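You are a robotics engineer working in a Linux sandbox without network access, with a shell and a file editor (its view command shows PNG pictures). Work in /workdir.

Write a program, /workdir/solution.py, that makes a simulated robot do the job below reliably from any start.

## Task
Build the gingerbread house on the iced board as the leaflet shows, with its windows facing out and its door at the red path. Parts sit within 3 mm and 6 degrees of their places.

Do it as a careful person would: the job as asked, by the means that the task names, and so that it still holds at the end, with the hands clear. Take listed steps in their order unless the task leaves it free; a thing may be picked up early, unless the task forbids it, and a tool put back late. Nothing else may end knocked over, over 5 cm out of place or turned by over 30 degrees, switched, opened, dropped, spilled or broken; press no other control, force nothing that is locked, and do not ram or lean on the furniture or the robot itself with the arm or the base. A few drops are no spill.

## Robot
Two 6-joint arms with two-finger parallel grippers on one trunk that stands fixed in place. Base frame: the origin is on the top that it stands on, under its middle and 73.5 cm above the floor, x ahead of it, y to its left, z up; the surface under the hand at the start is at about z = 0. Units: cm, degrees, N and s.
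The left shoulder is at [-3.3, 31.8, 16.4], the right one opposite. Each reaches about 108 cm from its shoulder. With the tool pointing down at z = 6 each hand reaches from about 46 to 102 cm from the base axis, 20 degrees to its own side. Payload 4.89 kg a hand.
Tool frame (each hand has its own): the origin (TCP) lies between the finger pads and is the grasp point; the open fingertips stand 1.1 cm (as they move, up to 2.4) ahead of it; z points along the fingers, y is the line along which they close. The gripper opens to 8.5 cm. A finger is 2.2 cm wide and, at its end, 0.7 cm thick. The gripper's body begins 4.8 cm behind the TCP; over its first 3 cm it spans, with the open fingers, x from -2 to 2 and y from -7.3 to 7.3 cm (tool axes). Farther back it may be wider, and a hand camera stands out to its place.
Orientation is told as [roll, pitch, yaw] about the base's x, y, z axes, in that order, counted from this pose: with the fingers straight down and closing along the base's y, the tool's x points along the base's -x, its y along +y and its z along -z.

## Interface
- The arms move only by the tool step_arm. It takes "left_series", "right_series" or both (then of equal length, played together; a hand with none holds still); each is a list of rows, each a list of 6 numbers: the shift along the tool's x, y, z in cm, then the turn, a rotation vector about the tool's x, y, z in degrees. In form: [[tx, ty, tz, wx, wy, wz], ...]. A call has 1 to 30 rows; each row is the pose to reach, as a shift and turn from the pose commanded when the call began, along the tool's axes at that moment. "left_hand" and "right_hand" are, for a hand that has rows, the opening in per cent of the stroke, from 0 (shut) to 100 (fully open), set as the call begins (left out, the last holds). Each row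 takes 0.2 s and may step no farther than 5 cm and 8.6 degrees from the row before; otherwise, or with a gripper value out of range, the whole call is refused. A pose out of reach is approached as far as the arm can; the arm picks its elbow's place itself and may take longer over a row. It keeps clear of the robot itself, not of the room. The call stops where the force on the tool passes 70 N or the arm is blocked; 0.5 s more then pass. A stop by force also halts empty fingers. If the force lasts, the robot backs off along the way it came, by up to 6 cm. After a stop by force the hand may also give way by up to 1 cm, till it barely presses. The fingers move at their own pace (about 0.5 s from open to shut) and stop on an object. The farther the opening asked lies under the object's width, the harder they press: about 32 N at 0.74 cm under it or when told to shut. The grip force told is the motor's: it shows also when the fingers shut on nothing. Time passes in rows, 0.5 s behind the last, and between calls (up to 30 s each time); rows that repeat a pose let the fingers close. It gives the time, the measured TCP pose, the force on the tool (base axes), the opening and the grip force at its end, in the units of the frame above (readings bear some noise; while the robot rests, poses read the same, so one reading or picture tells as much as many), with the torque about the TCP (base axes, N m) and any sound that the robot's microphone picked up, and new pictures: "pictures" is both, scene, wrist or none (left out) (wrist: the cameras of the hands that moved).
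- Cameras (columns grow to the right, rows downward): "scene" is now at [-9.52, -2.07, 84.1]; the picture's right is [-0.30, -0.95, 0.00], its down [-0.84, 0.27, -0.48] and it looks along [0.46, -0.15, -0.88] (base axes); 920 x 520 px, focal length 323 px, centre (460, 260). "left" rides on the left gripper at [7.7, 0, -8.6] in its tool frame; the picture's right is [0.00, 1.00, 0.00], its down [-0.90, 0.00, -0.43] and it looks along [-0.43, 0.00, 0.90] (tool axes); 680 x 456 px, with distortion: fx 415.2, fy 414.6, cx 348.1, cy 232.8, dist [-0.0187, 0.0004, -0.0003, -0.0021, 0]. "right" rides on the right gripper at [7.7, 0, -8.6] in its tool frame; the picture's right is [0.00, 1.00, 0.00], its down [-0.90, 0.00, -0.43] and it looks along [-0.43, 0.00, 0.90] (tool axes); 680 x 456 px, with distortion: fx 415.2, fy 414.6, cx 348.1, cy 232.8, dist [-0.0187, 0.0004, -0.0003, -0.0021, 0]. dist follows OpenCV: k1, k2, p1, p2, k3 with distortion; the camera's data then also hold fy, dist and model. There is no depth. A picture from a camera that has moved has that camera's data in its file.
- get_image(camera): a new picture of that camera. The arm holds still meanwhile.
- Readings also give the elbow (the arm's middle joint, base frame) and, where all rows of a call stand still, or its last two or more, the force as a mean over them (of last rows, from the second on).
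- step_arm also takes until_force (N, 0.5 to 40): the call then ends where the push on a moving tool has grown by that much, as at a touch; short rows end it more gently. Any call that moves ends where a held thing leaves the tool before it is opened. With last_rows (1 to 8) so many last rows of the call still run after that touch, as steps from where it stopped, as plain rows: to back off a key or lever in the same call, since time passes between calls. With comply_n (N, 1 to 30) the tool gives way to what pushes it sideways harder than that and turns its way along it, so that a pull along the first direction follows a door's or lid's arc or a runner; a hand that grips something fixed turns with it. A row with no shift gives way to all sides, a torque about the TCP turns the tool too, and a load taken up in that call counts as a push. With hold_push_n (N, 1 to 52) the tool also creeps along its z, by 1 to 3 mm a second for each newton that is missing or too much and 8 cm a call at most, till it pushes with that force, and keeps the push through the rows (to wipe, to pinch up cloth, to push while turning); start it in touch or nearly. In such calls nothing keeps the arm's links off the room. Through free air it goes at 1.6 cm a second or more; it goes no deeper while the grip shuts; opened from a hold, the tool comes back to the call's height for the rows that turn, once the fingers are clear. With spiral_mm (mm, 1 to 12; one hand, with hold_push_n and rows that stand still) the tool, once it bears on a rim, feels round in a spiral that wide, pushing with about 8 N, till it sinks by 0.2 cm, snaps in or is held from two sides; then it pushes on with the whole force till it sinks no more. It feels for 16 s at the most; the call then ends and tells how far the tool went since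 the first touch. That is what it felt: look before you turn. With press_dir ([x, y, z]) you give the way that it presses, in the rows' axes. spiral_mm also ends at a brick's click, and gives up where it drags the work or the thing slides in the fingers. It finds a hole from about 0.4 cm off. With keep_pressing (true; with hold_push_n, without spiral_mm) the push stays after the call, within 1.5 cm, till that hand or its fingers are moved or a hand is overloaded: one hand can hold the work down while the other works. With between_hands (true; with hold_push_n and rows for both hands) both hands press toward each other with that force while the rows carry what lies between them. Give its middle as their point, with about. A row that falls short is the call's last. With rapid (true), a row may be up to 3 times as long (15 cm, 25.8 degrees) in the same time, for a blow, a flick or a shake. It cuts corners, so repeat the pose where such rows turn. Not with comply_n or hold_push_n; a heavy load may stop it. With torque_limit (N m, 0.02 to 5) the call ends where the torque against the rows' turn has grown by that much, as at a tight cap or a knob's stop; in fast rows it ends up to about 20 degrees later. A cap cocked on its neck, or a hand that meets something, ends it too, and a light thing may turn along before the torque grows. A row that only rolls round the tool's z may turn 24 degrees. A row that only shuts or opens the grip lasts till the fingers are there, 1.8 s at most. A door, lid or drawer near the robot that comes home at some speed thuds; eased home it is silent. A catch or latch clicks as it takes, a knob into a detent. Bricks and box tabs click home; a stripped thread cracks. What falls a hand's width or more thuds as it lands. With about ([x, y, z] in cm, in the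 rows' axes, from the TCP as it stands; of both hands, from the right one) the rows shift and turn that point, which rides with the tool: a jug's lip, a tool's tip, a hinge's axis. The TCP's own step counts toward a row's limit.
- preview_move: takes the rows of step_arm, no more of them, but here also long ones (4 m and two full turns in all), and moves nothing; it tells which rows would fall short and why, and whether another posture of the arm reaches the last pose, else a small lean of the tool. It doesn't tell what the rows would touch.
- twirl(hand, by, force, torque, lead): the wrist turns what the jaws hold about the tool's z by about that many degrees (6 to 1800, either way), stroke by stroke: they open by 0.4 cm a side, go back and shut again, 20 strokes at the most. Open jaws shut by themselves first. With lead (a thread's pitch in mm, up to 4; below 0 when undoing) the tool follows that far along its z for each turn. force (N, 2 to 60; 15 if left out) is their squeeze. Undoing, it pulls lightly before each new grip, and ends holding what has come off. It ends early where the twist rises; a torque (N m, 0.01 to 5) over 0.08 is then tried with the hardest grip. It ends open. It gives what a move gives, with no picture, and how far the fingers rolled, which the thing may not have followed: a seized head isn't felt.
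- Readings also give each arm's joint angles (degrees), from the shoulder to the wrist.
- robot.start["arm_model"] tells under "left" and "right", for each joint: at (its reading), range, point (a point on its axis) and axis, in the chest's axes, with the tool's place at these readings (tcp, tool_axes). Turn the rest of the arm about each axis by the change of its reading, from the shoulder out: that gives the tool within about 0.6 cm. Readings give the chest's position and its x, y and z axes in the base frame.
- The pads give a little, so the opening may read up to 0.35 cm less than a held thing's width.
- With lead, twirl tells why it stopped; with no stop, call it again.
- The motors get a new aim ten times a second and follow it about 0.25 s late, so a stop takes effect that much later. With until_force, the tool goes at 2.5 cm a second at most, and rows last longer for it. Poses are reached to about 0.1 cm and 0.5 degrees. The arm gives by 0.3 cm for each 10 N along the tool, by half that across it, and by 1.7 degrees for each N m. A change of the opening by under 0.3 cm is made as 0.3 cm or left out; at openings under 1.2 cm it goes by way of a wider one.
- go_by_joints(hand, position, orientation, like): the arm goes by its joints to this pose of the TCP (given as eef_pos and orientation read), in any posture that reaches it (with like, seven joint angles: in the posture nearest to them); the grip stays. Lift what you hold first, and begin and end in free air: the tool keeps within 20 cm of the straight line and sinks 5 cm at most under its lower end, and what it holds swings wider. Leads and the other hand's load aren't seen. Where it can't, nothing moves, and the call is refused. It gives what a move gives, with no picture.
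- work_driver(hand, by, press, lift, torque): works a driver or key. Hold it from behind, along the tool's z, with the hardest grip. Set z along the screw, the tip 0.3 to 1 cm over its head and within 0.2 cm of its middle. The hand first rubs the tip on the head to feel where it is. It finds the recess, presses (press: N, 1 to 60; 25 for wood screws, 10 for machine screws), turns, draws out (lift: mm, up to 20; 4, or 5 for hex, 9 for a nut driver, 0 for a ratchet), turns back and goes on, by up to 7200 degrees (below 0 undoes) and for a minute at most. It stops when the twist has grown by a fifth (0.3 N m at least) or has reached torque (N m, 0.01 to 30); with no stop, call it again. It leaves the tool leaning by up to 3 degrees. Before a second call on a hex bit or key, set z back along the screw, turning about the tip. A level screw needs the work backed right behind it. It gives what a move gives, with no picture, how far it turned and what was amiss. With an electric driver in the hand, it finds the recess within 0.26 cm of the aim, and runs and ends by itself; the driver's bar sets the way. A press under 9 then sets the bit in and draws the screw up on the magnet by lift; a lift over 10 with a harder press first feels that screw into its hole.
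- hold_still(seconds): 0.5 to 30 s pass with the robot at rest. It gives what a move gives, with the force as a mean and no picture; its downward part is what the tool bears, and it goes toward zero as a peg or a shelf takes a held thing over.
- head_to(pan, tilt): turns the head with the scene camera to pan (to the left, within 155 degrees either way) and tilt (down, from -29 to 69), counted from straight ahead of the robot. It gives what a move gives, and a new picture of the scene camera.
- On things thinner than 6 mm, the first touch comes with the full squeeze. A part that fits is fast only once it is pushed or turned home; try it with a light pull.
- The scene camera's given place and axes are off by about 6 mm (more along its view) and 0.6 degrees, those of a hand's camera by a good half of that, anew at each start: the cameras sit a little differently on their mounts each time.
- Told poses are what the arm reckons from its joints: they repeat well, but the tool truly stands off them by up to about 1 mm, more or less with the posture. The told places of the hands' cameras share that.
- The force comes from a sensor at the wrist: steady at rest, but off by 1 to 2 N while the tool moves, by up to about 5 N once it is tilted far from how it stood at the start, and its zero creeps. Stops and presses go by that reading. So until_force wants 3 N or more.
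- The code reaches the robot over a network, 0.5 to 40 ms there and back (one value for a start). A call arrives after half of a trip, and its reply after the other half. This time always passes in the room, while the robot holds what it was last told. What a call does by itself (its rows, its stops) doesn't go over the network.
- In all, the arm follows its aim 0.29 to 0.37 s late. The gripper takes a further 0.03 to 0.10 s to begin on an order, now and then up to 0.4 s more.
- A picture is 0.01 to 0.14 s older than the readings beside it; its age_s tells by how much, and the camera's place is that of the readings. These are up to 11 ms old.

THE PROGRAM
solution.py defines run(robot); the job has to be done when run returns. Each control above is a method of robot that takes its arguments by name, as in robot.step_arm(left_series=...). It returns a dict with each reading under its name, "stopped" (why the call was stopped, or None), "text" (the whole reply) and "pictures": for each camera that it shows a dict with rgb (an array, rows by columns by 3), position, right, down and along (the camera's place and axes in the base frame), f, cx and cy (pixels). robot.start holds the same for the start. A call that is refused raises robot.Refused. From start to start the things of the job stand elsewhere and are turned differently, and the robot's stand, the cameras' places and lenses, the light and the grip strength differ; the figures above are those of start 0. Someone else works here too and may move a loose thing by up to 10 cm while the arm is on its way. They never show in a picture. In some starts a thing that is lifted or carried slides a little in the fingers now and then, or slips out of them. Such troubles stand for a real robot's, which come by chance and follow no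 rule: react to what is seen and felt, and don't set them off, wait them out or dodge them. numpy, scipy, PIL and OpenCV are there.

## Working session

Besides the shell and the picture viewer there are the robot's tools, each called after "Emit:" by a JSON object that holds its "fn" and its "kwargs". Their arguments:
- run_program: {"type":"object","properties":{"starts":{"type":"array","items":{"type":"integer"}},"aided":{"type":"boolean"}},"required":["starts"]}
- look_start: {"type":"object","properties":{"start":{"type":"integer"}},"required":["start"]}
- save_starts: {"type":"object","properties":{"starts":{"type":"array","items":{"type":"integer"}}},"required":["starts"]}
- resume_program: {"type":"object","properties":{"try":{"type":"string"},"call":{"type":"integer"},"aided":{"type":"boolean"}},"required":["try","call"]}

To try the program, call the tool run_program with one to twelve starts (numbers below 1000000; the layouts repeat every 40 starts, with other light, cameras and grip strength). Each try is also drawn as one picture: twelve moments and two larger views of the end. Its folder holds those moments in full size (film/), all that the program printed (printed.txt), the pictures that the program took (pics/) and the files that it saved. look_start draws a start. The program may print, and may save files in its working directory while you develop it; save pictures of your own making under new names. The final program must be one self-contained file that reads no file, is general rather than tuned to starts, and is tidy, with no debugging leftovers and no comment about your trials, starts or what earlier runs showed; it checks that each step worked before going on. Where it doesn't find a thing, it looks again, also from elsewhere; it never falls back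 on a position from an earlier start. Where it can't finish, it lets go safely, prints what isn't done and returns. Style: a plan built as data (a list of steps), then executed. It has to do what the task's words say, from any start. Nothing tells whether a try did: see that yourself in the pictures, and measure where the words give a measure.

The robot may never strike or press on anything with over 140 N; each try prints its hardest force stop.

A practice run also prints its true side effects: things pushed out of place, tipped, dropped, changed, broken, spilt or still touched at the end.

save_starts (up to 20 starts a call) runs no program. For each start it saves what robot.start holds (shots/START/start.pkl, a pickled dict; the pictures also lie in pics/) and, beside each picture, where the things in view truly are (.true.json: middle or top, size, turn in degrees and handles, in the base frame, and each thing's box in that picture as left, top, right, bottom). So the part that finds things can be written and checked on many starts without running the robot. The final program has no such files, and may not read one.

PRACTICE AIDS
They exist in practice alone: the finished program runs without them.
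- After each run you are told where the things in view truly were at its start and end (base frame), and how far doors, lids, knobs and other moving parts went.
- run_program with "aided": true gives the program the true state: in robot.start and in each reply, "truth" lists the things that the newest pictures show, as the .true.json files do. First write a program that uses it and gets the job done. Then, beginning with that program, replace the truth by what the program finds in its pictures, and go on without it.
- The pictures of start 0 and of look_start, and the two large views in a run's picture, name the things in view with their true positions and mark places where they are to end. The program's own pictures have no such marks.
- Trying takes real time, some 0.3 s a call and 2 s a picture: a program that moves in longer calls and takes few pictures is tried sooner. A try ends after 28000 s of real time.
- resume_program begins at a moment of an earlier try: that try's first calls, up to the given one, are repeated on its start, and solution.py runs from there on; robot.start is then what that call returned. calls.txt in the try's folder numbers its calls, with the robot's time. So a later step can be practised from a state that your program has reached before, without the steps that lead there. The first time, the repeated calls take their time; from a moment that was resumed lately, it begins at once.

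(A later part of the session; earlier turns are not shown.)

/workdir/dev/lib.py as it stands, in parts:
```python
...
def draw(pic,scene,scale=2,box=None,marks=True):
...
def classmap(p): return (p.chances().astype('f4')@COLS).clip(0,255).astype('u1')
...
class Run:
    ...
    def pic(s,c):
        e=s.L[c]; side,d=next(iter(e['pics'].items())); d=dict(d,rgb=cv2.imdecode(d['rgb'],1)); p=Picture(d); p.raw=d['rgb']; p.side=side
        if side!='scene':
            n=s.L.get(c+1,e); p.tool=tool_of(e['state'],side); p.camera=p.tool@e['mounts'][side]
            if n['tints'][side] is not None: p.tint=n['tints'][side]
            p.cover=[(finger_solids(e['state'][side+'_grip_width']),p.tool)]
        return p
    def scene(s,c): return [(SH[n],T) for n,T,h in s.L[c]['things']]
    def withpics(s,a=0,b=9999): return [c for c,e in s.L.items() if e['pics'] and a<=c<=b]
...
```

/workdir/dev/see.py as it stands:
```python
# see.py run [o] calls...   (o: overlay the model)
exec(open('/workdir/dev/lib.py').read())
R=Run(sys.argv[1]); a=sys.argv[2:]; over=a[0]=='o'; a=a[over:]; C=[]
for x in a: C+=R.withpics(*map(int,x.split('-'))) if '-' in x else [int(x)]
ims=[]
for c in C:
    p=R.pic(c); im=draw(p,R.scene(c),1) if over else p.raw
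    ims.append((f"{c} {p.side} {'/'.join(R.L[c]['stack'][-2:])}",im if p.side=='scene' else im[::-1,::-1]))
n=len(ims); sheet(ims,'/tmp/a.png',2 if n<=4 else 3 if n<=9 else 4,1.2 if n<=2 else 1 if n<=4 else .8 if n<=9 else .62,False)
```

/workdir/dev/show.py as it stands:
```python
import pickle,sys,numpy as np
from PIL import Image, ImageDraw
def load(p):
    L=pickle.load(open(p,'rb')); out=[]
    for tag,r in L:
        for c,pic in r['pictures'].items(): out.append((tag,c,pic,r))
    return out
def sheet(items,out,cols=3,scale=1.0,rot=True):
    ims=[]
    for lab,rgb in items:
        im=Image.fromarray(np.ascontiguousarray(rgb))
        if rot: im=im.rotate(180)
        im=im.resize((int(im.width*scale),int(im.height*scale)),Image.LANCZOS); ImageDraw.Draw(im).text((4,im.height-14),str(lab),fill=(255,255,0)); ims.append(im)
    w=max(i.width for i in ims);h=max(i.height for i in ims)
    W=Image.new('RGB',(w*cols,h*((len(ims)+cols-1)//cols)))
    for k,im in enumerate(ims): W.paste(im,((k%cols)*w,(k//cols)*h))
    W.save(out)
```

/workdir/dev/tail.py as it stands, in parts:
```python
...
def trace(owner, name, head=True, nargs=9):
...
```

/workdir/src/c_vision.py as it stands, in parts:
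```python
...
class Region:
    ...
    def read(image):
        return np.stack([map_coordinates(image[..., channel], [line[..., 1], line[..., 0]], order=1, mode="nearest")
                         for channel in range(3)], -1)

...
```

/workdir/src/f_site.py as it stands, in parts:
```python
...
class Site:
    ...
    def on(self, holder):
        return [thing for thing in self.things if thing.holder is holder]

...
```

Emit:
{"fn": "run_program", "kwargs": {"starts": [0,3,6,10,1,8,11,15], "aided": true}}

```text
start 0: the program ran to its end; ended at 1107 s after 496 calls; force stops 0; side effects: house roof1 is still touched; picture: runs/013_start0/film.png
truly, at the start (base frame, cm): iced stone board middle [38.1, -15.3, 1.1], turned -90.0 degrees; gingerbread wall middle [28.5, 6.5, 3.4], turned -90.0 degrees; gingerbread wall middle [34.5, 6.5, 3.4], turned -90.0 degrees; door gable middle [40.5, 6.5, 5.9], turned -90.0 degrees; window gable middle [46.5, 6.5, 6.6], turned -90.0 degrees; gingerbread roof middle [15.0, -28.2, 1.1], turned -170.0 degrees; gingerbread roof middle [32.1, -41.7, 1.1], turned 93.0 degrees; pink ridge wafer middle [16.3, -5.9, 0.8], turned -91.0 degrees; red chimney middle [21.3, -13.6, 1.5], turned -3.0 degrees; biscuit tree middle [48.5, -40.5, 3.7], turned -90.0 degrees; biscuit tree middle [48.5, -33.7, 3.7], turned -90.0 degrees; orange lollipop middle [59.3, -41.4, 1.2], turned -156.0 degrees; gingerbread leaflet middle [61.5, -13.7, 13.3], turned -90.0 degrees; black round brush middle [43.0, 26.0, 6.9], turned -90.0 degrees; pink round brush middle [43.0, 31.0, 6.9], turned -90.0 degrees
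truly, at the end (base frame, cm): iced stone board middle [38.1, -15.3, 1.1], turned -90.0 degrees; gingerbread wall middle [38.1, -11.8, 4.4], turned 180.0 degrees; gingerbread wall middle [38.1, -19.0, 4.4], turned 0.0 degrees; door gable middle [34.2, -15.4, 6.9], turned -90.0 degrees; window gable middle [42.2, -15.4, 7.6], turned 90.0 degrees; gingerbread roof middle [15.0, -28.2, 1.1], turned -170.0 degrees; gingerbread roof middle [37.7, -9.4, 10.8], turned 93.0 degrees; pink ridge wafer middle [16.3, -5.9, 0.8], turned -91.0 degrees; red chimney middle [21.3, -13.6, 1.5], turned -3.0 degrees; biscuit tree middle [48.5, -40.5, 3.7], turned -90.0 degrees; biscuit tree middle [48.5, -33.7, 3.7], turned -90.0 degrees; orange lollipop middle [59.3, -41.4, 1.2], turned -156.0 degrees; gingerbread leaflet middle [61.5, -13.7, 13.3], turned -90.0 degrees; black round brush middle [43.0, 26.0, 6.9], turned -90.0 degrees; pink round brush middle [43.0, 31.0, 6.9], turned -90.0 degrees; yellow paint pot middle [25.0, 39.5, 1.2], turned -90.0 degrees
left roof: the roof does not go in
left roof: the roof does not go in
left roof: the roof does not go in
left roof: the roof does not go in

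calls 496 clock 1106.7 cpu 85

start 3: the program ran to its end; ended at 105 s after 23 calls; force stops 0; side effects: none; picture: runs/013_start3/film.png
truly, at the start (base frame, cm): iced stone board middle [35.0, -9.7, 1.1], turned -91.0 degrees; gingerbread wall middle [23.5, 11.5, 3.4], turned -90.0 degrees; gingerbread wall middle [29.5, 11.5, 3.4], turned -90.0 degrees; door gable middle [35.5, 11.5, 5.9], turned -90.0 degrees; window gable middle [41.5, 11.5, 6.6], turned -90.0 degrees; gingerbread roof middle [3.9, -29.3, 1.1], turned -106.0 degrees; gingerbread roof middle [30.4, -34.1, 1.1], turned 169.0 degrees; pink ridge wafer middle [16.6, -15.3, 0.8], turned -88.0 degrees; red chimney middle [13.6, -8.9, 1.5], turned 167.0 degrees; biscuit tree middle [43.5, -35.5, 3.7], turned -90.0 degrees; biscuit tree middle [43.5, -28.7, 3.7], turned -90.0 degrees; orange lollipop middle [56.3, -39.7, 1.2], turned 155.0 degrees; gingerbread leaflet middle [57.4, -11.5, 13.3], turned -91.0 degrees; black round brush middle [38.0, 31.0, 6.9], turned -90.0 degrees
truly, at the end (base frame, cm): iced stone board middle [35.0, -9.7, 1.1], turned -91.0 degrees; gingerbread wall middle [23.5, 11.5, 3.4], turned -90.0 degrees; gingerbread wall middle [29.5, 11.5, 3.4], turned -90.0 degrees; door gable middle [35.5, 11.5, 5.9], turned -90.0 degrees; window gable middle [41.5, 11.5, 6.6], turned -90.0 degrees; gingerbread roof middle [3.9, -29.3, 1.1], turned -106.0 degrees; gingerbread roof middle [30.4, -34.1, 1.1], turned 169.0 degrees; pink ridge wafer middle [16.6, -15.3, 0.8], turned -88.0 degrees; red chimney middle [13.6, -8.9, 1.5], turned 167.0 degrees; biscuit tree middle [43.5, -35.5, 3.7], turned -90.0 degrees; orange lollipop middle [56.3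, -39.7, 1.2], turned 155.0 degrees; gingerbread leaflet middle [57.4, -11.5, 13.3], turned -91.0 degrees

calls 23 clock 105.2 cpu 34

start 6: the program ran to its end; ended at 129 s after 26 calls; force stops 0; side effects: none; picture: runs/013_start6/film.png
truly, at the start (base frame, cm): iced stone board middle [40.7, -17.0, 1.1], turned -91.0 degrees; gingerbread wall middle [28.5, 6.5, 3.4], turned -90.0 degrees; gingerbread wall middle [34.5, 6.5, 3.4], turned -90.0 degrees; door gable middle [40.5, 6.5, 5.9], turned -90.0 degrees; window gable middle [46.5, 6.5, 6.6], turned -90.0 degrees; gingerbread roof middle [22.3, -28.8, 1.1], turned -138.0 degrees; gingerbread roof middle [38.9, -38.1, 1.1], turned 179.0 degrees; pink ridge wafer middle [13.8, -8.6, 0.8], turned -68.0 degrees; biscuit tree middle [48.5, -40.5, 3.7], turned -90.0 degrees; biscuit tree middle [48.5, -33.7, 3.7], turned -90.0 degrees; gingerbread leaflet middle [62.9, -16.0, 13.3], turned -90.0 degrees; black round brush middle [43.0, 26.0, 6.9], turned -90.0 degrees; pink round brush middle [43.0, 31.0, 6.9], turned -90.0 degrees
truly, at the end (base frame, cm): iced stone board middle [40.7, -17.0, 1.1], turned -91.0 degrees; gingerbread wall middle [28.5, 6.5, 3.4], turned -90.0 degrees; gingerbread wall middle [34.5, 6.5, 3.4], turned -90.0 degrees; door gable middle [40.5, 6.5, 5.9], turned -90.0 degrees; window gable middle [46.5, 6.5, 6.6], turned -90.0 degrees; gingerbread roof middle [22.3, -28.8, 1.1], turned -138.0 degrees; gingerbread roof middle [38.9, -38.1, 1.1], turned 179.0 degrees; pink ridge wafer middle [13.8, -8.6, 0.8], turned -68.0 degrees; red chimney middle [24.8, -42.5, 1.5], turned -40.0 degrees; biscuit tree middle [48.5, -40.5, 3.7], turned -90.0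 degrees; biscuit tree middle [48.5, -33.7, 3.7], turned -90.0 degrees; orange lollipop middle [30.4, -41.4, 1.2], turned 30.0 degrees; gingerbread leaflet middle [62.9, -16.0, 13.3], turned -90.0 degrees; pink round brush middle [43.0, 31.0, 6.9], turned -90.0 degrees; black round brush middle [43.0, 26.0, 6.9], turned -90.0 degrees; red paint pot middle [33.0, 31.5, 1.2], turned -90.0 degrees

calls 26 clock 128.7 cpu 38

start 10: the program ran to its end; ended at 483 s after 182 calls; force stops 0; side effects: house roof0 is still touched; picture: runs/013_start10/film.png
truly, at the start (base frame, cm): iced stone board middle [36.3, -11.6, 1.1], turned -89.0 degrees; gingerbread wall middle [23.5, 11.5, 3.4], turned -90.0 degrees; gingerbread wall middle [29.5, 11.5, 3.4], turned -90.0 degrees; door gable middle [35.5, 11.5, 5.9], turned -90.0 degrees; window gable middle [41.5, 11.5, 6.6], turned -90.0 degrees; gingerbread roof middle [7.0, -19.0, 1.1], turned -87.0 degrees; gingerbread roof middle [16.5, -29.2, 1.1], turned 102.0 degrees; pink ridge wafer middle [18.9, -14.2, 0.8], turned -28.0 degrees; red chimney middle [12.9, 1.0, 1.5], turned -116.0 degrees; biscuit tree middle [43.5, -35.5, 3.7], turned -90.0 degrees; biscuit tree middle [43.5, -28.7, 3.7], turned -90.0 degrees; gingerbread leaflet middle [57.8, -11.2, 13.3], turned -91.0 degrees; black round brush middle [38.0, 31.0, 6.9], turned -90.0 degrees; pink round brush middle [38.0, 36.0, 6.9], turned -90.0 degrees
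truly, at the end (base frame, cm): iced stone board middle [36.3, -11.6, 1.1], turned -89.0 degrees; gingerbread wall middle [36.1, -7.9, 4.4], turned -179.0 degrees; gingerbread wall middle [36.3, -15.1, 4.4], turned 1.0 degrees; door gable middle [32.3, -11.6, 6.9], turned -89.0 degrees; window gable middle [40.2, -11.4, 7.6], turned 92.0 degrees; gingerbread roof middle [36.6, -17.1, 10.7], turned -88.0 degrees; gingerbread roof middle [36.1, -7.3, 8.9], turned 91.0 degrees; pink ridge wafer middle [18.9, -14.2, 0.8], turned -28.0 degrees; red chimney middle [12.9, 1.0, 1.5], turned -116.0 degrees; biscuit tree middle [43.5, -35.5, 3.7], turned -90.0 degrees; biscuit tree middle [43.5, -28.7, 3.7], turned -90.0 degrees; orange lollipop middle [28.3, -39.0, 1.2], turned -96.0 degrees; gingerbread leaflet middle [57.8, -11.2, 13.3], turned -91.0 degrees; black round brush middle [38.0, 31.0, 6.9], turned -90.0 degrees
right roof: the roof does not go in
right roof: found no free way for the right arm
right roof: found no free way for the right arm
right roof: found no free way for the right arm
right roof: found no free way for the right arm
right roof: found no free way for the right arm
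right roof: found no free way for the right arm
right roof: found no free way for the right arm

calls 182 clock 483.3 cpu 93

start 1: the program ran to its end; ended at 97 s after 23 calls; force stops 0; side effects: none; picture: runs/013_start1/film.png
truly, at the start (base frame, cm): iced stone board middle [35.0, -11.0, 1.1], turned -90.0 degrees; gingerbread wall middle [23.5, 11.5, 3.4], turned -90.0 degrees; gingerbread wall middle [29.5, 11.5, 3.4], turned -90.0 degrees; door gable middle [35.5, 11.5, 5.9], turned -90.0 degrees; window gable middle [41.5, 11.5, 6.6], turned -90.0 degrees; gingerbread roof middle [5.4, -24.0, 1.1], turned 36.0 degrees; gingerbread roof middle [31.0, -32.6, 1.1], turned -137.0 degrees; pink ridge wafer middle [17.1, -6.0, 0.8], turned 148.0 degrees; red chimney middle [20.5, -22.3, 1.5], turned 16.0 degrees; biscuit tree middle [43.5, -35.5, 3.7], turned -90.0 degrees; biscuit tree middle [43.5, -28.7, 3.7], turned -90.0 degrees; gingerbread leaflet middle [57.8, -9.7, 13.3], turned -89.0 degrees; black round brush middle [38.0, 31.0, 6.9], turned -90.0 degrees; pink round brush middle [38.0, 36.0, 6.9], turned -90.0 degrees
truly, at the end (base frame, cm): iced stone board middle [35.0, -11.0, 1.1], turned -90.0 degrees; gingerbread wall middle [23.5, 11.5, 3.4], turned -90.0 degrees; gingerbread wall middle [29.5, 11.5, 3.4], turned -90.0 degrees; door gable middle [35.5, 11.5, 5.9], turned -90.0 degrees; window gable middle [41.5, 11.5, 6.6], turned -90.0 degrees; gingerbread roof middle [5.4, -24.0, 1.1], turned 36.0 degrees; gingerbread roof middle [31.0, -32.6, 1.1], turned -137.0 degrees; pink ridge wafer middle [17.1, -6.0, 0.8], turned 148.0 degrees; red chimney middle [20.5, -22.3, 1.5], turned 16.0 degrees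; biscuit tree middle [43.5, -35.5, 3.7], turned -90.0 degrees; biscuit tree middle [43.5, -28.7, 3.7], turned -90.0 degrees; orange lollipop middle [20.9, -32.2, 1.2], turned 151.0 degrees; gingerbread leaflet middle [57.8, -9.7, 13.3], turned -89.0 degrees; black round brush middle [38.0, 31.0, 6.9], turned -90.0 degrees; pink round brush middle [38.0, 36.0, 6.9], turned -90.0 degrees; red paint pot middle [28.0, 36.5, 1.2], turned -90.0 degrees

calls 23 clock 96.7 cpu 23

start 8: the program ran to its end; ended at 2014 s after 923 calls; force stops 0; side effects: none; picture: runs/013_start8/film.png
truly, at the start (base frame, cm): iced stone board middle [38.8, -37.0, 1.1], turned -92.0 degrees; gingerbread wall middle [28.5, -13.5, 3.4], turned -90.0 degrees; gingerbread wall middle [34.5, -13.5, 3.4], turned -90.0 degrees; door gable middle [40.5, -13.5, 5.9], turned -90.0 degrees; window gable middle [46.5, -13.5, 6.6], turned -90.0 degrees; gingerbread roof middle [11.2, -56.0, 1.1], turned 146.0 degrees; gingerbread roof middle [36.4, -58.7, 1.1], turned 175.0 degrees; pink ridge wafer middle [22.9, -33.8, 0.8], turned 159.0 degrees; red chimney middle [36.4, -69.1, 1.5], turned -18.0 degrees; biscuit tree middle [48.5, -60.5, 3.7], turned -90.0 degrees; biscuit tree middle [48.5, -53.7, 3.7], turned -90.0 degrees; gingerbread leaflet middle [60.6, -28.3, 13.3], turned -88.0 degrees; black round brush middle [43.0, 6.0, 6.9], turned -90.0 degrees; pink round brush middle [43.0, 11.0, 6.9], turned -90.0 degrees; red paint pot middle [33.0, 11.5, 1.2], turned -90.0 degrees; paint set leaflet middle [62.9, 30.0, 13.3], turned -90.0 degrees
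truly, at the end (base frame, cm): iced stone board middle [38.8, -37.0, 1.1], turned -92.0 degrees; gingerbread wall middle [38.7, -40.5, 4.4], turned -2.0 degrees; door gable middle [34.8, -36.7, 6.9], turned -92.0 degrees; gingerbread roof middle [38.7, -41.0, 8.9], turned -92.0 degrees; biscuit tree middle [34.7, -27.9, 4.7], turned -91.0 degrees; orange lollipop middle [18.4, -44.4, 1.2], turned -18.0 degrees; gingerbread leaflet middle [60.6, -28.3, 13.3], turned -88.0 degrees
left wall: the wall does not go in
left wall: the wall does not go in
left roof: the roof does not go in
left roof: the roof does not go in
right roof: the roof does not go in
right roof: the roof does not go in
right roof: the roof does not go in
right tree: the tree does not go in
right tree: the tree does not go in
right tree: the tree does not go in
lollipop: the hand touched something on its way to the lollipop
lollipop: the hand touched something on its way to the lollipop
lollipop: the hand touched something on its way to the lollipop
lollipop: the hand touched something on its way to the lollipop
lollipop: the hand touched something on its way to the lollipop
lollipop: the hand touched something on its way to the lollipop
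lollipop: the hand touched something on its way to the lollipop
lollipop: the hand touched something on its way to the lollipop

calls 923 clock 2014.1 cpu 183

start 11: the program ran to its end; ended at 725 s after 244 calls; force stops 0; side effects: none; picture: runs/013_start11/film.png
truly, at the start (base frame, cm): iced stone board middle [38.4, -12.9, 1.1], turned -176.0 degrees; gingerbread wall middle [28.5, 6.5, 3.4], turned -90.0 degrees; gingerbread wall middle [34.5, 6.5, 3.4], turned -90.0 degrees; door gable middle [40.5, 6.5, 5.9], turned -90.0 degrees; window gable middle [46.5, 6.5, 6.6], turned -90.0 degrees; gingerbread roof middle [26.3, -43.9, 1.1], turned -62.0 degrees; gingerbread roof middle [38.9, -36.0, 1.1], turned -172.0 degrees; pink ridge wafer middle [17.8, -23.6, 0.8], turned 147.0 degrees; red chimney middle [22.7, -0.6, 1.5], turned -83.0 degrees; biscuit tree middle [48.5, -40.5, 3.7], turned -90.0 degrees; biscuit tree middle [48.5, -33.7, 3.7], turned -90.0 degrees; orange lollipop middle [41.4, -47.3, 1.2], turned 123.0 degrees; gingerbread leaflet middle [62.9, -16.0, 13.3], turned -90.0 degrees; black round brush middle [43.0, 26.0, 6.9], turned -90.0 degrees; pink round brush middle [43.0, 31.0, 6.9], turned -90.0 degrees; red paint pot middle [33.0, 31.5, 1.2], turned -90.0 degrees
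truly, at the end (base frame, cm): iced stone board middle [38.4, -12.9, 1.1], turned -176.0 degrees; gingerbread wall middle [42.0, -12.7, 4.4], turned 93.0 degrees; gingerbread wall middle [34.9, -13.2, 4.4], turned -86.0 degrees; door gable middle [38.2, -9.0, 6.9], turned -176.0 degrees; window gable middle [38.7, -16.9, 7.6], turned 4.0 degrees; gingerbread roof middle [42.6, -12.6, 8.9], turned 4.0 degrees; gingerbread roof middle [34.3, -13.3, 8.9], turned -176.0 degrees; pink ridge wafer middle [38.4, -12.9, 11.7], turned -177.0 degrees; red chimney middle [38.6, -16.7, 13.9], turned 94.0 degrees; biscuit tree middle [29.7, -16.5, 4.7], turned 4.0 degrees; biscuit tree middle [47.1, -7.8, 4.7], turned 4.0 degrees; orange lollipop middle [29.3, -7.6, 4.1], turned 113.0 degrees; pink round brush middle [43.0, 31.0, 6.9], turned -90.0 degrees; black round brush middle [43.0, 26.0, 6.9], turned -90.0 degrees; red paint pot middle [33.0, 31.5, 1.2], turned -90.0 degrees
calls 244 clock 725.1 cpu 61

start 15: the program ran to its end; ended at 877 s after 206 calls; force stops 0; side effects: none; picture: runs/013_start15/film.png
truly, at the start (base frame, cm): iced stone board middle [41.7, -14.9, 1.1], turned -89.0 degrees; gingerbread wall middle [28.5, 6.5, 3.4], turned -90.0 degrees; gingerbread wall middle [34.5, 6.5, 3.4], turned -90.0 degrees; door gable middle [40.5, 6.5, 5.9], turned -90.0 degrees; window gable middle [46.5, 6.5, 6.6], turned -90.0 degrees; gingerbread roof middle [17.4, -31.1, 1.1], turned -146.0 degrees; gingerbread roof middle [34.4, -37.9, 1.1], turned 173.0 degrees; pink ridge wafer middle [20.2, -9.3, 0.8], turned 138.0 degrees; red chimney middle [41.4, -40.2, 1.5], turned -59.0 degrees; biscuit tree middle [48.5, -40.5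, 3.7], turned -90.0 degrees; biscuit tree middle [48.5, -33.7, 3.7], turned -90.0 degrees; gingerbread leaflet middle [63.0, -15.4, 13.3], turned -90.0 degrees; black round brush middle [43.0, 26.0, 6.9], turned -90.0 degrees; pink round brush middle [43.0, 31.0, 6.9], turned -90.0 degrees
truly, at the end (base frame, cm): iced stone board middle [41.7, -14.9, 1.1], turned -89.0 degrees; gingerbread wall middle [41.6, -11.4, 4.4], turned -178.0 degrees; gingerbread wall middle [41.8, -18.5, 4.4], turned 1.0 degrees; door gable middle [37.6, -15.1, 6.9], turned -88.0 degrees; window gable middle [45.7, -14.9, 7.6], turned 91.0 degrees; gingerbread roof middle [17.4, -31.1, 1.1], turned -146.0 degrees; gingerbread roof middle [41.1, -7.1, 5.3], turned 91.0 degrees; pink ridge wafer middle [20.2, -9.3, 0.8], turned 138.0 degrees; red chimney middle [41.4, -40.2, 1.5], turned -59.0 degrees; biscuit tree middle [48.5, -40.5, 3.7], turned -90.0 degrees; biscuit tree middle [48.5, -33.7, 3.7], turned -90.0 degrees; orange lollipop middle [21.9, -43.0, 1.2], turned -77.0 degrees; black round brush middle [43.0, 26.0, 6.9], turned -90.0 degrees; pink round brush middle [43.0, 31.0, 6.9], turned -90.0 degrees; red paint pot middle [33.0, 31.5, 1.2], turned -90.0 degrees; blue paint pot middle [25.5, 31.5, 1.2], turned -90.0 degrees
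left roof: the right arm was stopped on its way
left roof: did not find all of the kit
left roof: did not find all of the kit
left roof: did not find all of the kit
left roof: did not find all of the kit
left roof: did not find all of the kit
left roof: did not find all of the kit
left roof: did not find all of the kit

calls 206 clock 877.1 cpu 169
```

```bash
cd /workdir && cat > dev/tr.sh <<'E'
#!/bin/sh
# trace without the routine lines
grep -v -E "sight  ->|look_at|\] gauge|\] hover|clear_hands|\] take  ->|\] take Move|measure \(\) plate rack|\] sight  [a-z]|identify .*None|\] let_go|f 0\.[01] F|seat  ->" runs/$1/trace.txt | sed -e 's/^ *//' -e 's/fit_views whole -> //' -e 's/gingerbread //g' -e 's/measure () //' -e 's/TRUE held off (tool)/TRUE/' -e 's/stopped in row.*force on.*/touch/' -e 's/iced stone //' -e 's/  */ /g' | cut -c1-${2:-150}
E
for s in 3 6 1; do dev/tr.sh 013_start$s | tail -5; done; echo; dev/tr.sh 013_start0 | grep -A42 -m1 "choose left roof" | tail -30
```

```text
[17 81s] calibrate left
[23 105s] Fit([ 0.17 0.51 -0.03 0.21 -0.12 0.07] share 0.38 n472) 
[23 105s] board -> None 
[23 105s] identify whole -> (<35.35,-9.69,-0.01 h-90.5 t0.4> 0.25) cpu2.3
[23 105s] SETBACK in calibrate lost sight of the board
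[9 44s] identify whole -> (<32.12,-42.64,1.10 h174.9 t85.0> 0.11) 
[12 63s] identify whole -> (<30.71,-42.19,1.10 h32.3 t85.0> 0.42) 
[13 67s] identify whole -> (<31.08,-41.99,1.10 h-5.3 t85.0> 0.10) 
[23 114s] identify whole -> (<49.25,-48.74,1.16 h-114.6 t85.0> 0.03) 
[26 129s] identify whole -> (<46.04,-1.24,1.10 h-70.4 t85.0> 0.02) 
[15 61s] calibrate right
[23 97s] Fit([-0.02 0.04 0.13 0.1 0.11 0.49] share 0.30 n613) 
[23 97s] board -> None 
[23 97s] identify whole -> (<37.56,-10.92,0.69 h-89.6 t0.2> 0.14) cpu2.0
[23 97s] SETBACK in calibrate lost sight of the board

[109 344s] Fit([-0.05 -0.1 -0.05 -0.04 0.15 -0.1 ] share 0.78 n244) 
[109 344s] board -> <38.05,-15.30,-0.08 h-90.0 t0.1> 
[110 346s] TRUE [ 0.4 -0.08 -0.75] yaw 91.0 tilt 37 vs <38.06,-10.30,9.93 h90.0 t39.9>
[110 346s] fit_views roof -> Fit([ 0.05 0.03 -0.08 0.44 0.58 0.66] share 0.54 n120) 
[110 346s] Fit([ 0.04 0.02 -0.01 -0.07 0.15 -0.1 ] share 0.75 n218) 
[110 346s] board -> <38.10,-15.28,-0.10 h-90.1 t0.1> 
[110 346s] lookout -> <20.61,-9.81,36.37 h180.0 t15.0> 
[111 353s] Fit([-0.01 -0.01 0.06 -0.06 -0.03 -0.27] share 0.82 n307) 
[111 353s] board -> <38.09,-15.29,-0.04 h-90.4 t0.1> 
[112 354s] TRUE [ 0.34 -0.06 -0.68] yaw 91.0 tilt 37 vs <38.01,-10.21,9.96 h89.2 t39.7>
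[112 354s] fit_views roof -> Fit([ 0.01 0.01 -0.02 -0.09 0.14 0.04] share 0.44 n154) 
[113 355s] TRUE [ 0.36 -0.02 -0.71] yaw 92.0 tilt 37 vs <38.11,-10.26,9.96 h90.2 t39.7>
[114 361s] . right w 1.52 f 17.5 F [-2.2, 0.8, 0.4] z 11.3 touch
[114 361s] TRUE [ 0.34 -0.04 -0.66] yaw 92.0 tilt 38 vs <38.12,-11.83,8.29 h90.1 t40.3>
[114 361s] lower right roof <38.12,-11.93,8.02 h90.0 t39.9> [0. 0.64 0.77] .. -> 0.28 
[115 362s] TRUE [ 0.35 -0.04 -0.64] yaw 92.0 tilt 38 vs <38.13,-11.41,8.51 h90.0 t39.9>
[116 363s] Fit([-0.05 -0.02 0.04 -0.01 -0.02 -0.32] share 0.81 n295) 
[116 363s] board -> <38.05,-15.31,-0.05 h-90.4 t0.1> 
[117 364s] TRUE [ 0.35 -0.02 -0.62] yaw 92.0 tilt 38 vs <38.11,-11.40,8.53 h90.0 t39.9>
[117 364s] fit_views roof -> Fit([ 0.04 -0. -0.02 -0.12 -0.23 0.3 ] share 0.50 n149) 
[118 365s] TRUE [ 0.34 -0.02 -0.63] yaw 92.0 tilt 37 vs <38.08,-11.41,8.51 h89.8 t39.7>
[119 368s] . right w 1.52 f 17.8 F [-2.3, 0.9, 0.8] z 11.26 touch
[119 368s] TRUE [ 0.3 0.03 -0.6 ] yaw 92.0 tilt 38 vs <38.14,-11.89,8.24 h90.1 t39.9>
[119 368s] lower right roof <38.12,-11.93,8.02 h90.0 t39.9> [0. 0.64 0.77] .. -> 0.20 
[122 373s] Fit([-0.06 -0.03 0.04 -0.02 -0.02 -0.3 ] share 0.72 n322) 
[122 373s] board -> <38.04,-15.31,-0.05 h-90.4 t0.1> 
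[122 373s] sits roof ( )
[122 373s] Fit([ 0.04 0.11 -0.21 -0.33 1.27 2.77] share 0.17 n121) 
[122 373s] measure ( ) roof -> None 
[125 387s] Fit([-0.05 0.05 0.05 0.04 0.22 0.03] share 0.54 n296) 
```

```bash
cd /workdir && dev/tr.sh 013_start0 | grep -A13 -m1 "choose left roof"; python dev/see.py 013_start0 o 108 110 111 122; python - <<'E'
exec(open('/workdir/dev/lib.py').read())
R=Run('013_start0'); print(R.withpics(100,125))
E
```

```text
[99 317s] choose left roof -> (Move(1.02 right roof <31.96,-42.13,-0.03 h92.9 t0.1> grasp<-0.31,0.00,3.20 h30.0 t0.0> to<38.07,-11.87,8.08 h89.9 t39.8
[102 329s] Fit([ 0.19 0.43 -0.01 0.14 -0.1 0.74] share 0.96 n189) 
[102 329s] roof -> <32.15,-41.70,-0.04 h93.7 t0.3> 
[103 330s] Fit([ 0. -0.02 -0.01 0.21 -0.06 0.03] share 0.95 n192) 
[103 330s] roof -> <32.16,-41.72,-0.06 h93.7 t0.5> 
[104 334s] Fit([-0.01 -0.02 0. 0.22 0.09 -0. ] share 0.93 n217) 
[104 334s] roof -> <32.15,-41.73,-0.05 h93.7 t0.7> 
[107 337s] . right w 1.56 f 18.1 F [0.0, 0.4, 0.0] z 3.12 
[108 339s] TRUE [-0.02 -0.02 -0.1 ] yaw 94.0 tilt 0 vs <32.11,-41.76,1.90 h93.7 t0.7>
[108 339s] fit_views roof -> Fit([-0.25 0.04 0.58 1.95 -3.05 1.62] share 0.71 n190) 
[108 339s] seat right roof board <-3.36,0.00,8.11 h180.0 t40.0> 1.00
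[109 344s] TRUE [ 0.39 -0.02 -0.68] yaw 92.0 tilt 37 vs <38.13,-8.45,12.49 h89.8 t39.5>
[109 344s] fit_views roof -> Fit([-0.05 0.02 0.08 -0.42 -0.42 -0.57] share 0.67 n123) 
[109 344s] Fit([-0.05 -0.1 -0.05 -0.04 0.15 -0.1 ] share 0.78 n244) 
[102, 103, 104, 108, 109, 110, 111, 112, 116, 117, 121, 122, 125]
```

View /tmp/a.png

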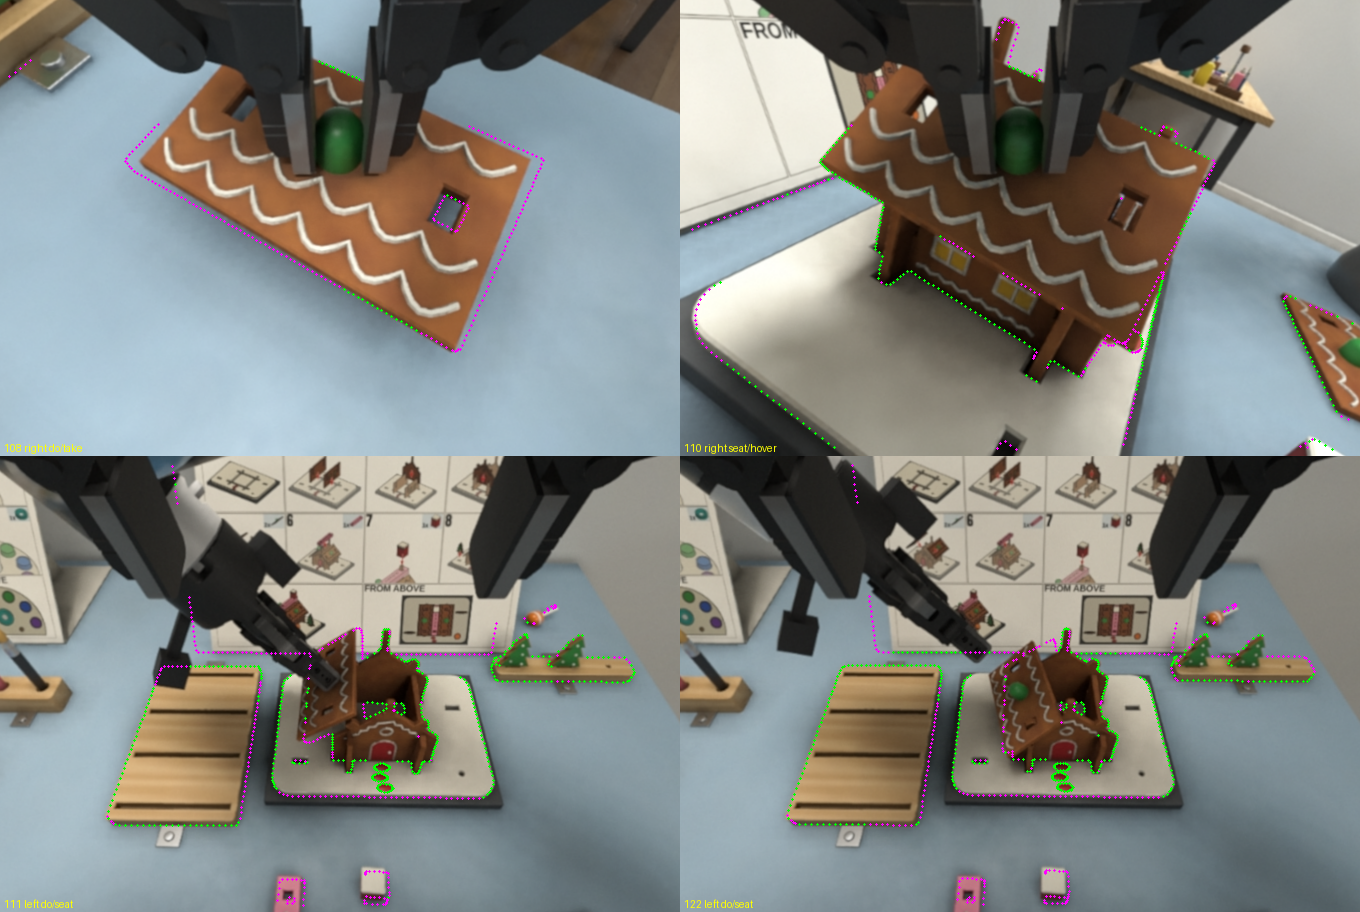

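```bash
cd /workdir && dev/tr.sh 013_start8 | grep -v -E "board ->|^\S+ \S+ Fit|f 1[0-9].* touch" | grep -A24 -m1 "choose left wall"; echo; dev/tr.sh 013_start15 | grep -v -E "board ->|^\S+ \S+ Fit" | grep -A10 -m1 "choose left roof";  dev/tr.sh 013_start15 | grep -B12 -m1 SETB | cut -c1-200
```

```text
[41 187s] choose left wall -> (Move(0.61 right wall <29.30,-13.62,-0.29 h-89.5 t0.5> grasp<0.00,0.00,6.25 h-0.0 t0.0> to<39.04,-33.43,1.37 h177.5 t0.1
[43 197s] identify whole -> (<37.61,-13.47,-0.03 h-90.3 t0.5> 0.48) cpu2.5
[43 197s] wall -> <28.61,-13.42,0.35 h-90.3 t0.5> 
[44 201s] wall -> <28.61,-13.45,0.37 h-90.3 t0.5> 
[45 204s] wall -> <28.58,-13.46,0.38 h-90.3 t0.6> 
[48 208s] . right w 0.48 f 29.9 F [0.1, -0.1, 0.8] z 6.58 
[49 211s] TRUE [-0.03 0.05 -0. ] yaw -90.0 tilt 0 vs <28.56,-13.50,3.60 h-90.2 t0.6>
[49 211s] seat right wall board <-3.60,0.00,1.40 h-90.0 t0.0> 0.70
[50 216s] TRUE [ 0.08 0.04 -0.05] yaw 178.0 tilt 1 vs <38.98,-33.43,6.55 h177.6 t0.2>
[51 217s] TRUE [ 0.03 0.04 -0.01] yaw 178.0 tilt 0 vs <39.05,-33.44,3.59 h177.6 t0.4>
[51 217s] lookout -> <39.61,-23.07,13.71 h90.0 t45.0> 
[52 223s] fit_views wall -> Fit([-0.02 -0.05 -0.07 0.01 0.54 0. ] share 0.92 n159) 
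[53 224s] TRUE [0.05 0.03 0.02] yaw 178.0 tilt 0 vs <39.04,-33.43,3.52 h177.6 t0.2>
[54 227s] TRUE [0.13 0. 1.2 ] yaw 178.0 tilt 0 vs <39.03,-33.41,2.61 h177.6 t0.3>
[54 227s] lower right wall <39.01,-33.42,1.38 h177.6 t0.2> [-0. -0. 1.] .. -> 1.23 
[55 228s] TRUE [0.1 0.07 1.18] yaw 178.0 tilt 0 vs <39.00,-33.47,2.98 h177.6 t0.2>
[56 229s] fit_views wall -> Fit([ 0.01 -0.04 0.39 0. 0.3 0. ] share 0.40 n162) 
[57 230s] TRUE [0.12 0.03 1.17] yaw 178.0 tilt 0 vs <39.01,-33.43,3.07 h177.6 t0.1>
[58 232s] TRUE [0.12 0.01 1.18] yaw 178.0 tilt 0 vs <39.02,-33.41,2.59 h177.6 t0.2>
[58 232s] lower right wall <39.01,-33.42,1.38 h177.6 t0.2> [-0. -0. 1.] .. -> 1.21 
[59 233s] TRUE [0.09 0.05 1.16] yaw 178.0 tilt 0 vs <38.99,-33.45,3.06 h177.6 t0.4>
[60 234s] fit_views wall -> Fit([ 0.02 -0.04 -0.28 0. 0.31 0. ] share 0.43 n164) 
[61 235s] TRUE [0.09 0. 1.16] yaw 178.0 tilt 0 vs <38.99,-33.40,3.06 h177.6 t0.4>
[62 237s] TRUE [0.05 0.02 1.2 ] yaw 178.0 tilt 0 vs <38.95,-33.41,2.60 h177.6 t0.4>
[62 237s] lower right wall <38.89,-33.41,1.38 h177.6 t0.2> [-0. -0. 1.] .. -> 1.22 

[106 347s] choose left roof -> (Move(1.19 right roof <34.01,-37.95,-0.04 h173.6 t0.1> grasp<-0.31,0.00,3.20 h-15.0 t0.0> to<41.65,-11.54,8.15 h91.3 t4
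[109 360s] roof -> <34.40,-37.88,0.01 h173.4 t0.2> 
[110 361s] roof -> <34.41,-37.92,0.07 h173.2 t0.3> 
[111 364s] roof -> <34.42,-37.91,0.07 h173.2 t0.2> 
[114 368s] . right w 1.53 f 18.9 F [0.8, 0.0, -0.5] z 3.25 
[115 370s] TRUE [0. 0.03 0.06] yaw 174.0 tilt 0 vs <34.38,-37.83,2.06 h173.2 t0.3>
[115 370s] fit_views roof -> Fit([-0.22 -0.01 0.75 -1.68 -6.08 -1.83] share 0.58 n189) 
[115 370s] seat right roof board <-3.36,-0.00,8.11 h180.0 t40.0> 1.00
[116 378s] TRUE [ 0.34 -0. -0.76] yaw 79.0 tilt 7 vs <36.88,-2.99,37.71 h80.1 t1.1>
[117 380s] . right w 1.35 f 0.4 F [1.2, -0.9, 1.4] z 15.63 stopped in row 9 (right hand): the held thing left the tool; the comma 
[117 380s] TRUE [ 4.23 -1.83 6.44] yaw 91.0 tilt 48 vs <41.59,-8.03,12.36 h90.9 t40.0>
[109 360s] roof -> <34.40,-37.88,0.01 h173.4 t0.2> 
[110 361s] Fit([ 0.01 -0.04 0.06 0. 0.05 -0.15] share 0.84 n184) 
[110 361s] roof -> <34.41,-37.92,0.07 h173.2 t0.3> 
[111 364s] Fit([ 0.01 0.02 -0. 0.04 -0.03 0. ] share 0.81 n197) 
[111 364s] roof -> <34.42,-37.91,0.07 h173.2 t0.2> 
[114 368s] . right w 1.53 f 18.9 F [0.8, 0.0, -0.5] z 3.25 
[115 370s] TRUE [0. 0.03 0.06] yaw 174.0 tilt 0 vs <34.38,-37.83,2.06 h173.2 t0.3>
[115 370s] fit_views roof -> Fit([-0.22 -0.01 0.75 -1.68 -6.08 -1.83] share 0.58 n189) 
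[115 370s] seat right roof board <-3.36,-0.00,8.11 h180.0 t40.0> 1.00
[116 378s] TRUE [ 0.34 -0. -0.76] yaw 79.0 tilt 7 vs <36.88,-2.99,37.71 h80.1 t1.1>
[117 380s] . right w 1.35 f 0.4 F [1.2, -0.9, 1.4] z 15.63 stopped in row 9 (right hand): the held thing left the tool; the comma 
[117 380s] TRUE [ 4.23 -1.83 6.44] yaw 91.0 tilt 48 vs <41.59,-8.03,12.36 h90.9 t40.0>
[117 380s] SETBACK in hover the right arm was stopped on its way
```

```bash
cd /workdir && grep -A16 -m1 "choose lolli" runs/013_start8/trace.txt | sed 's/^ *//' | cut -c1-210; grep -B1 -A1 "\[54 " runs/013_start8/trace.txt | head -3 | cut -c1-200; python - <<'E'
exec(open('/workdir/dev/lib.py').read())
R=Run('013_start6'); ims=[]
for c in (12,13):
    p=R.pic(c); ims+=[(str(c),p.raw[::-1,::-1])]
ims+=[('cls',classmap(p)[::-1,::-1])]
R=Run('013_start15'); print(R.withpics(117,125)); ims+=[('15',R.pic(R.withpics(118,125)[0]).raw[::-1,::-1])]
R=Run('013_start8'); c=[c for c in R.withpics() if 'take' in R.L[c]['stack']][-2]; print(c); ims+=[('8',draw(R.pic(c),R.scene(c+1),1)[::-1,::-1])]
R=Run('013_start1'); ims+=[('1',draw(R.pic(23),R.scene(23),1)[::-1,::-1])]
sheet(ims,'/tmp/a.png',3,.8,False)
E
```

```text
[889 1916s] choose lollipop -> (Move(4.96 left orange lollipop <17.78,-44.79,1.10 h-16.1 t85.0> grasp<0.34,1.71,-0.74 h-52.5 t59.5> to<21.96,-31.18,1.10 h90.0 t85.0>) False) cpu3.9
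[889 1916s] take Move(4.96 left orange lollipop <17.78,-44.79,1.10 h-16.1 t85.0> grasp<0.34,1.71,-0.74 h-52.5 t59.5> to<21.96,-31.18,1.10 h90.0 t85.0>)
[892 1935s] sight  orange lollipop
[892 1935s] fit_views whole -> Fit([ 0.38  0.1  -0.01 -1.04  0.46 -0.39] share 0.29 n49) 
[892 1935s] measure () orange lollipop -> None 
[892 1935s] identify  whole -> (<17.95,-45.89,1.08 h-16.1 t84.9> 0.55) 
[892 1935s] sight  -> (1.12 0.08) 
[893 1937s] sight  orange lollipop
[893 1937s] fit_views whole -> Fit([ 0.02  0.05 -0.    1.44 -0.02 -0.86] share 0.51 n59) 
[893 1937s] measure () orange lollipop -> <17.97,-45.84,1.08 h-16.9 t83.5> 
[893 1937s] sight  -> (0.05 1.65) 
[894 1939s]   . left w 4.22 f 0.1 F [0.7, 0.3, -2.2] z 5.71  OUT OF REACH
[895 1941s] SETBACK in take the hand touched something on its way to the lollipop
[895 1941s] clear_hands 
[895 1941s] choose lollipop -> (Move(3.68 left orange lollipop <17.97,-45.84,1.08 h-17.0 t83.5> grasp<0.34,1.71,-0.74 h-52.5 t59.5> to<21.96,-31.18,1.10 h90.0 t85.0>) False) cpu4.2
[895 1941s] take Move(3.68 left orange lollipop <17.97,-45.84,1.08 h-17.0 t83.5> grasp<0.34,1.71,-0.74 h-52.5 t59.5> to<21.96,-31.18,1.10 h90.0 t85.0>)
[896 1946s] sight  orange lollipop
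    [53 224s]   TRUE held off (tool) [0.05 0.03 0.02] yaw 178.0 tilt 0 vs <39.04,-33.43,3.52 h177.6 t0.2>
      [54 227s]   . right w 0.48 f 10.8 F [0.0, 0.2, 1.4] z 8.74 stopped in row 9 (right hand): the force on the tool changed by as muc 
      [54 227s]   TRUE held off (tool) [0.13 0.   1.2 ] yaw 178.0 tilt 0 vs <39.03,-33.41,2.61 h177.6 t0.3>
[117, 118, 119, 120, 121, 122, 124]
922
```

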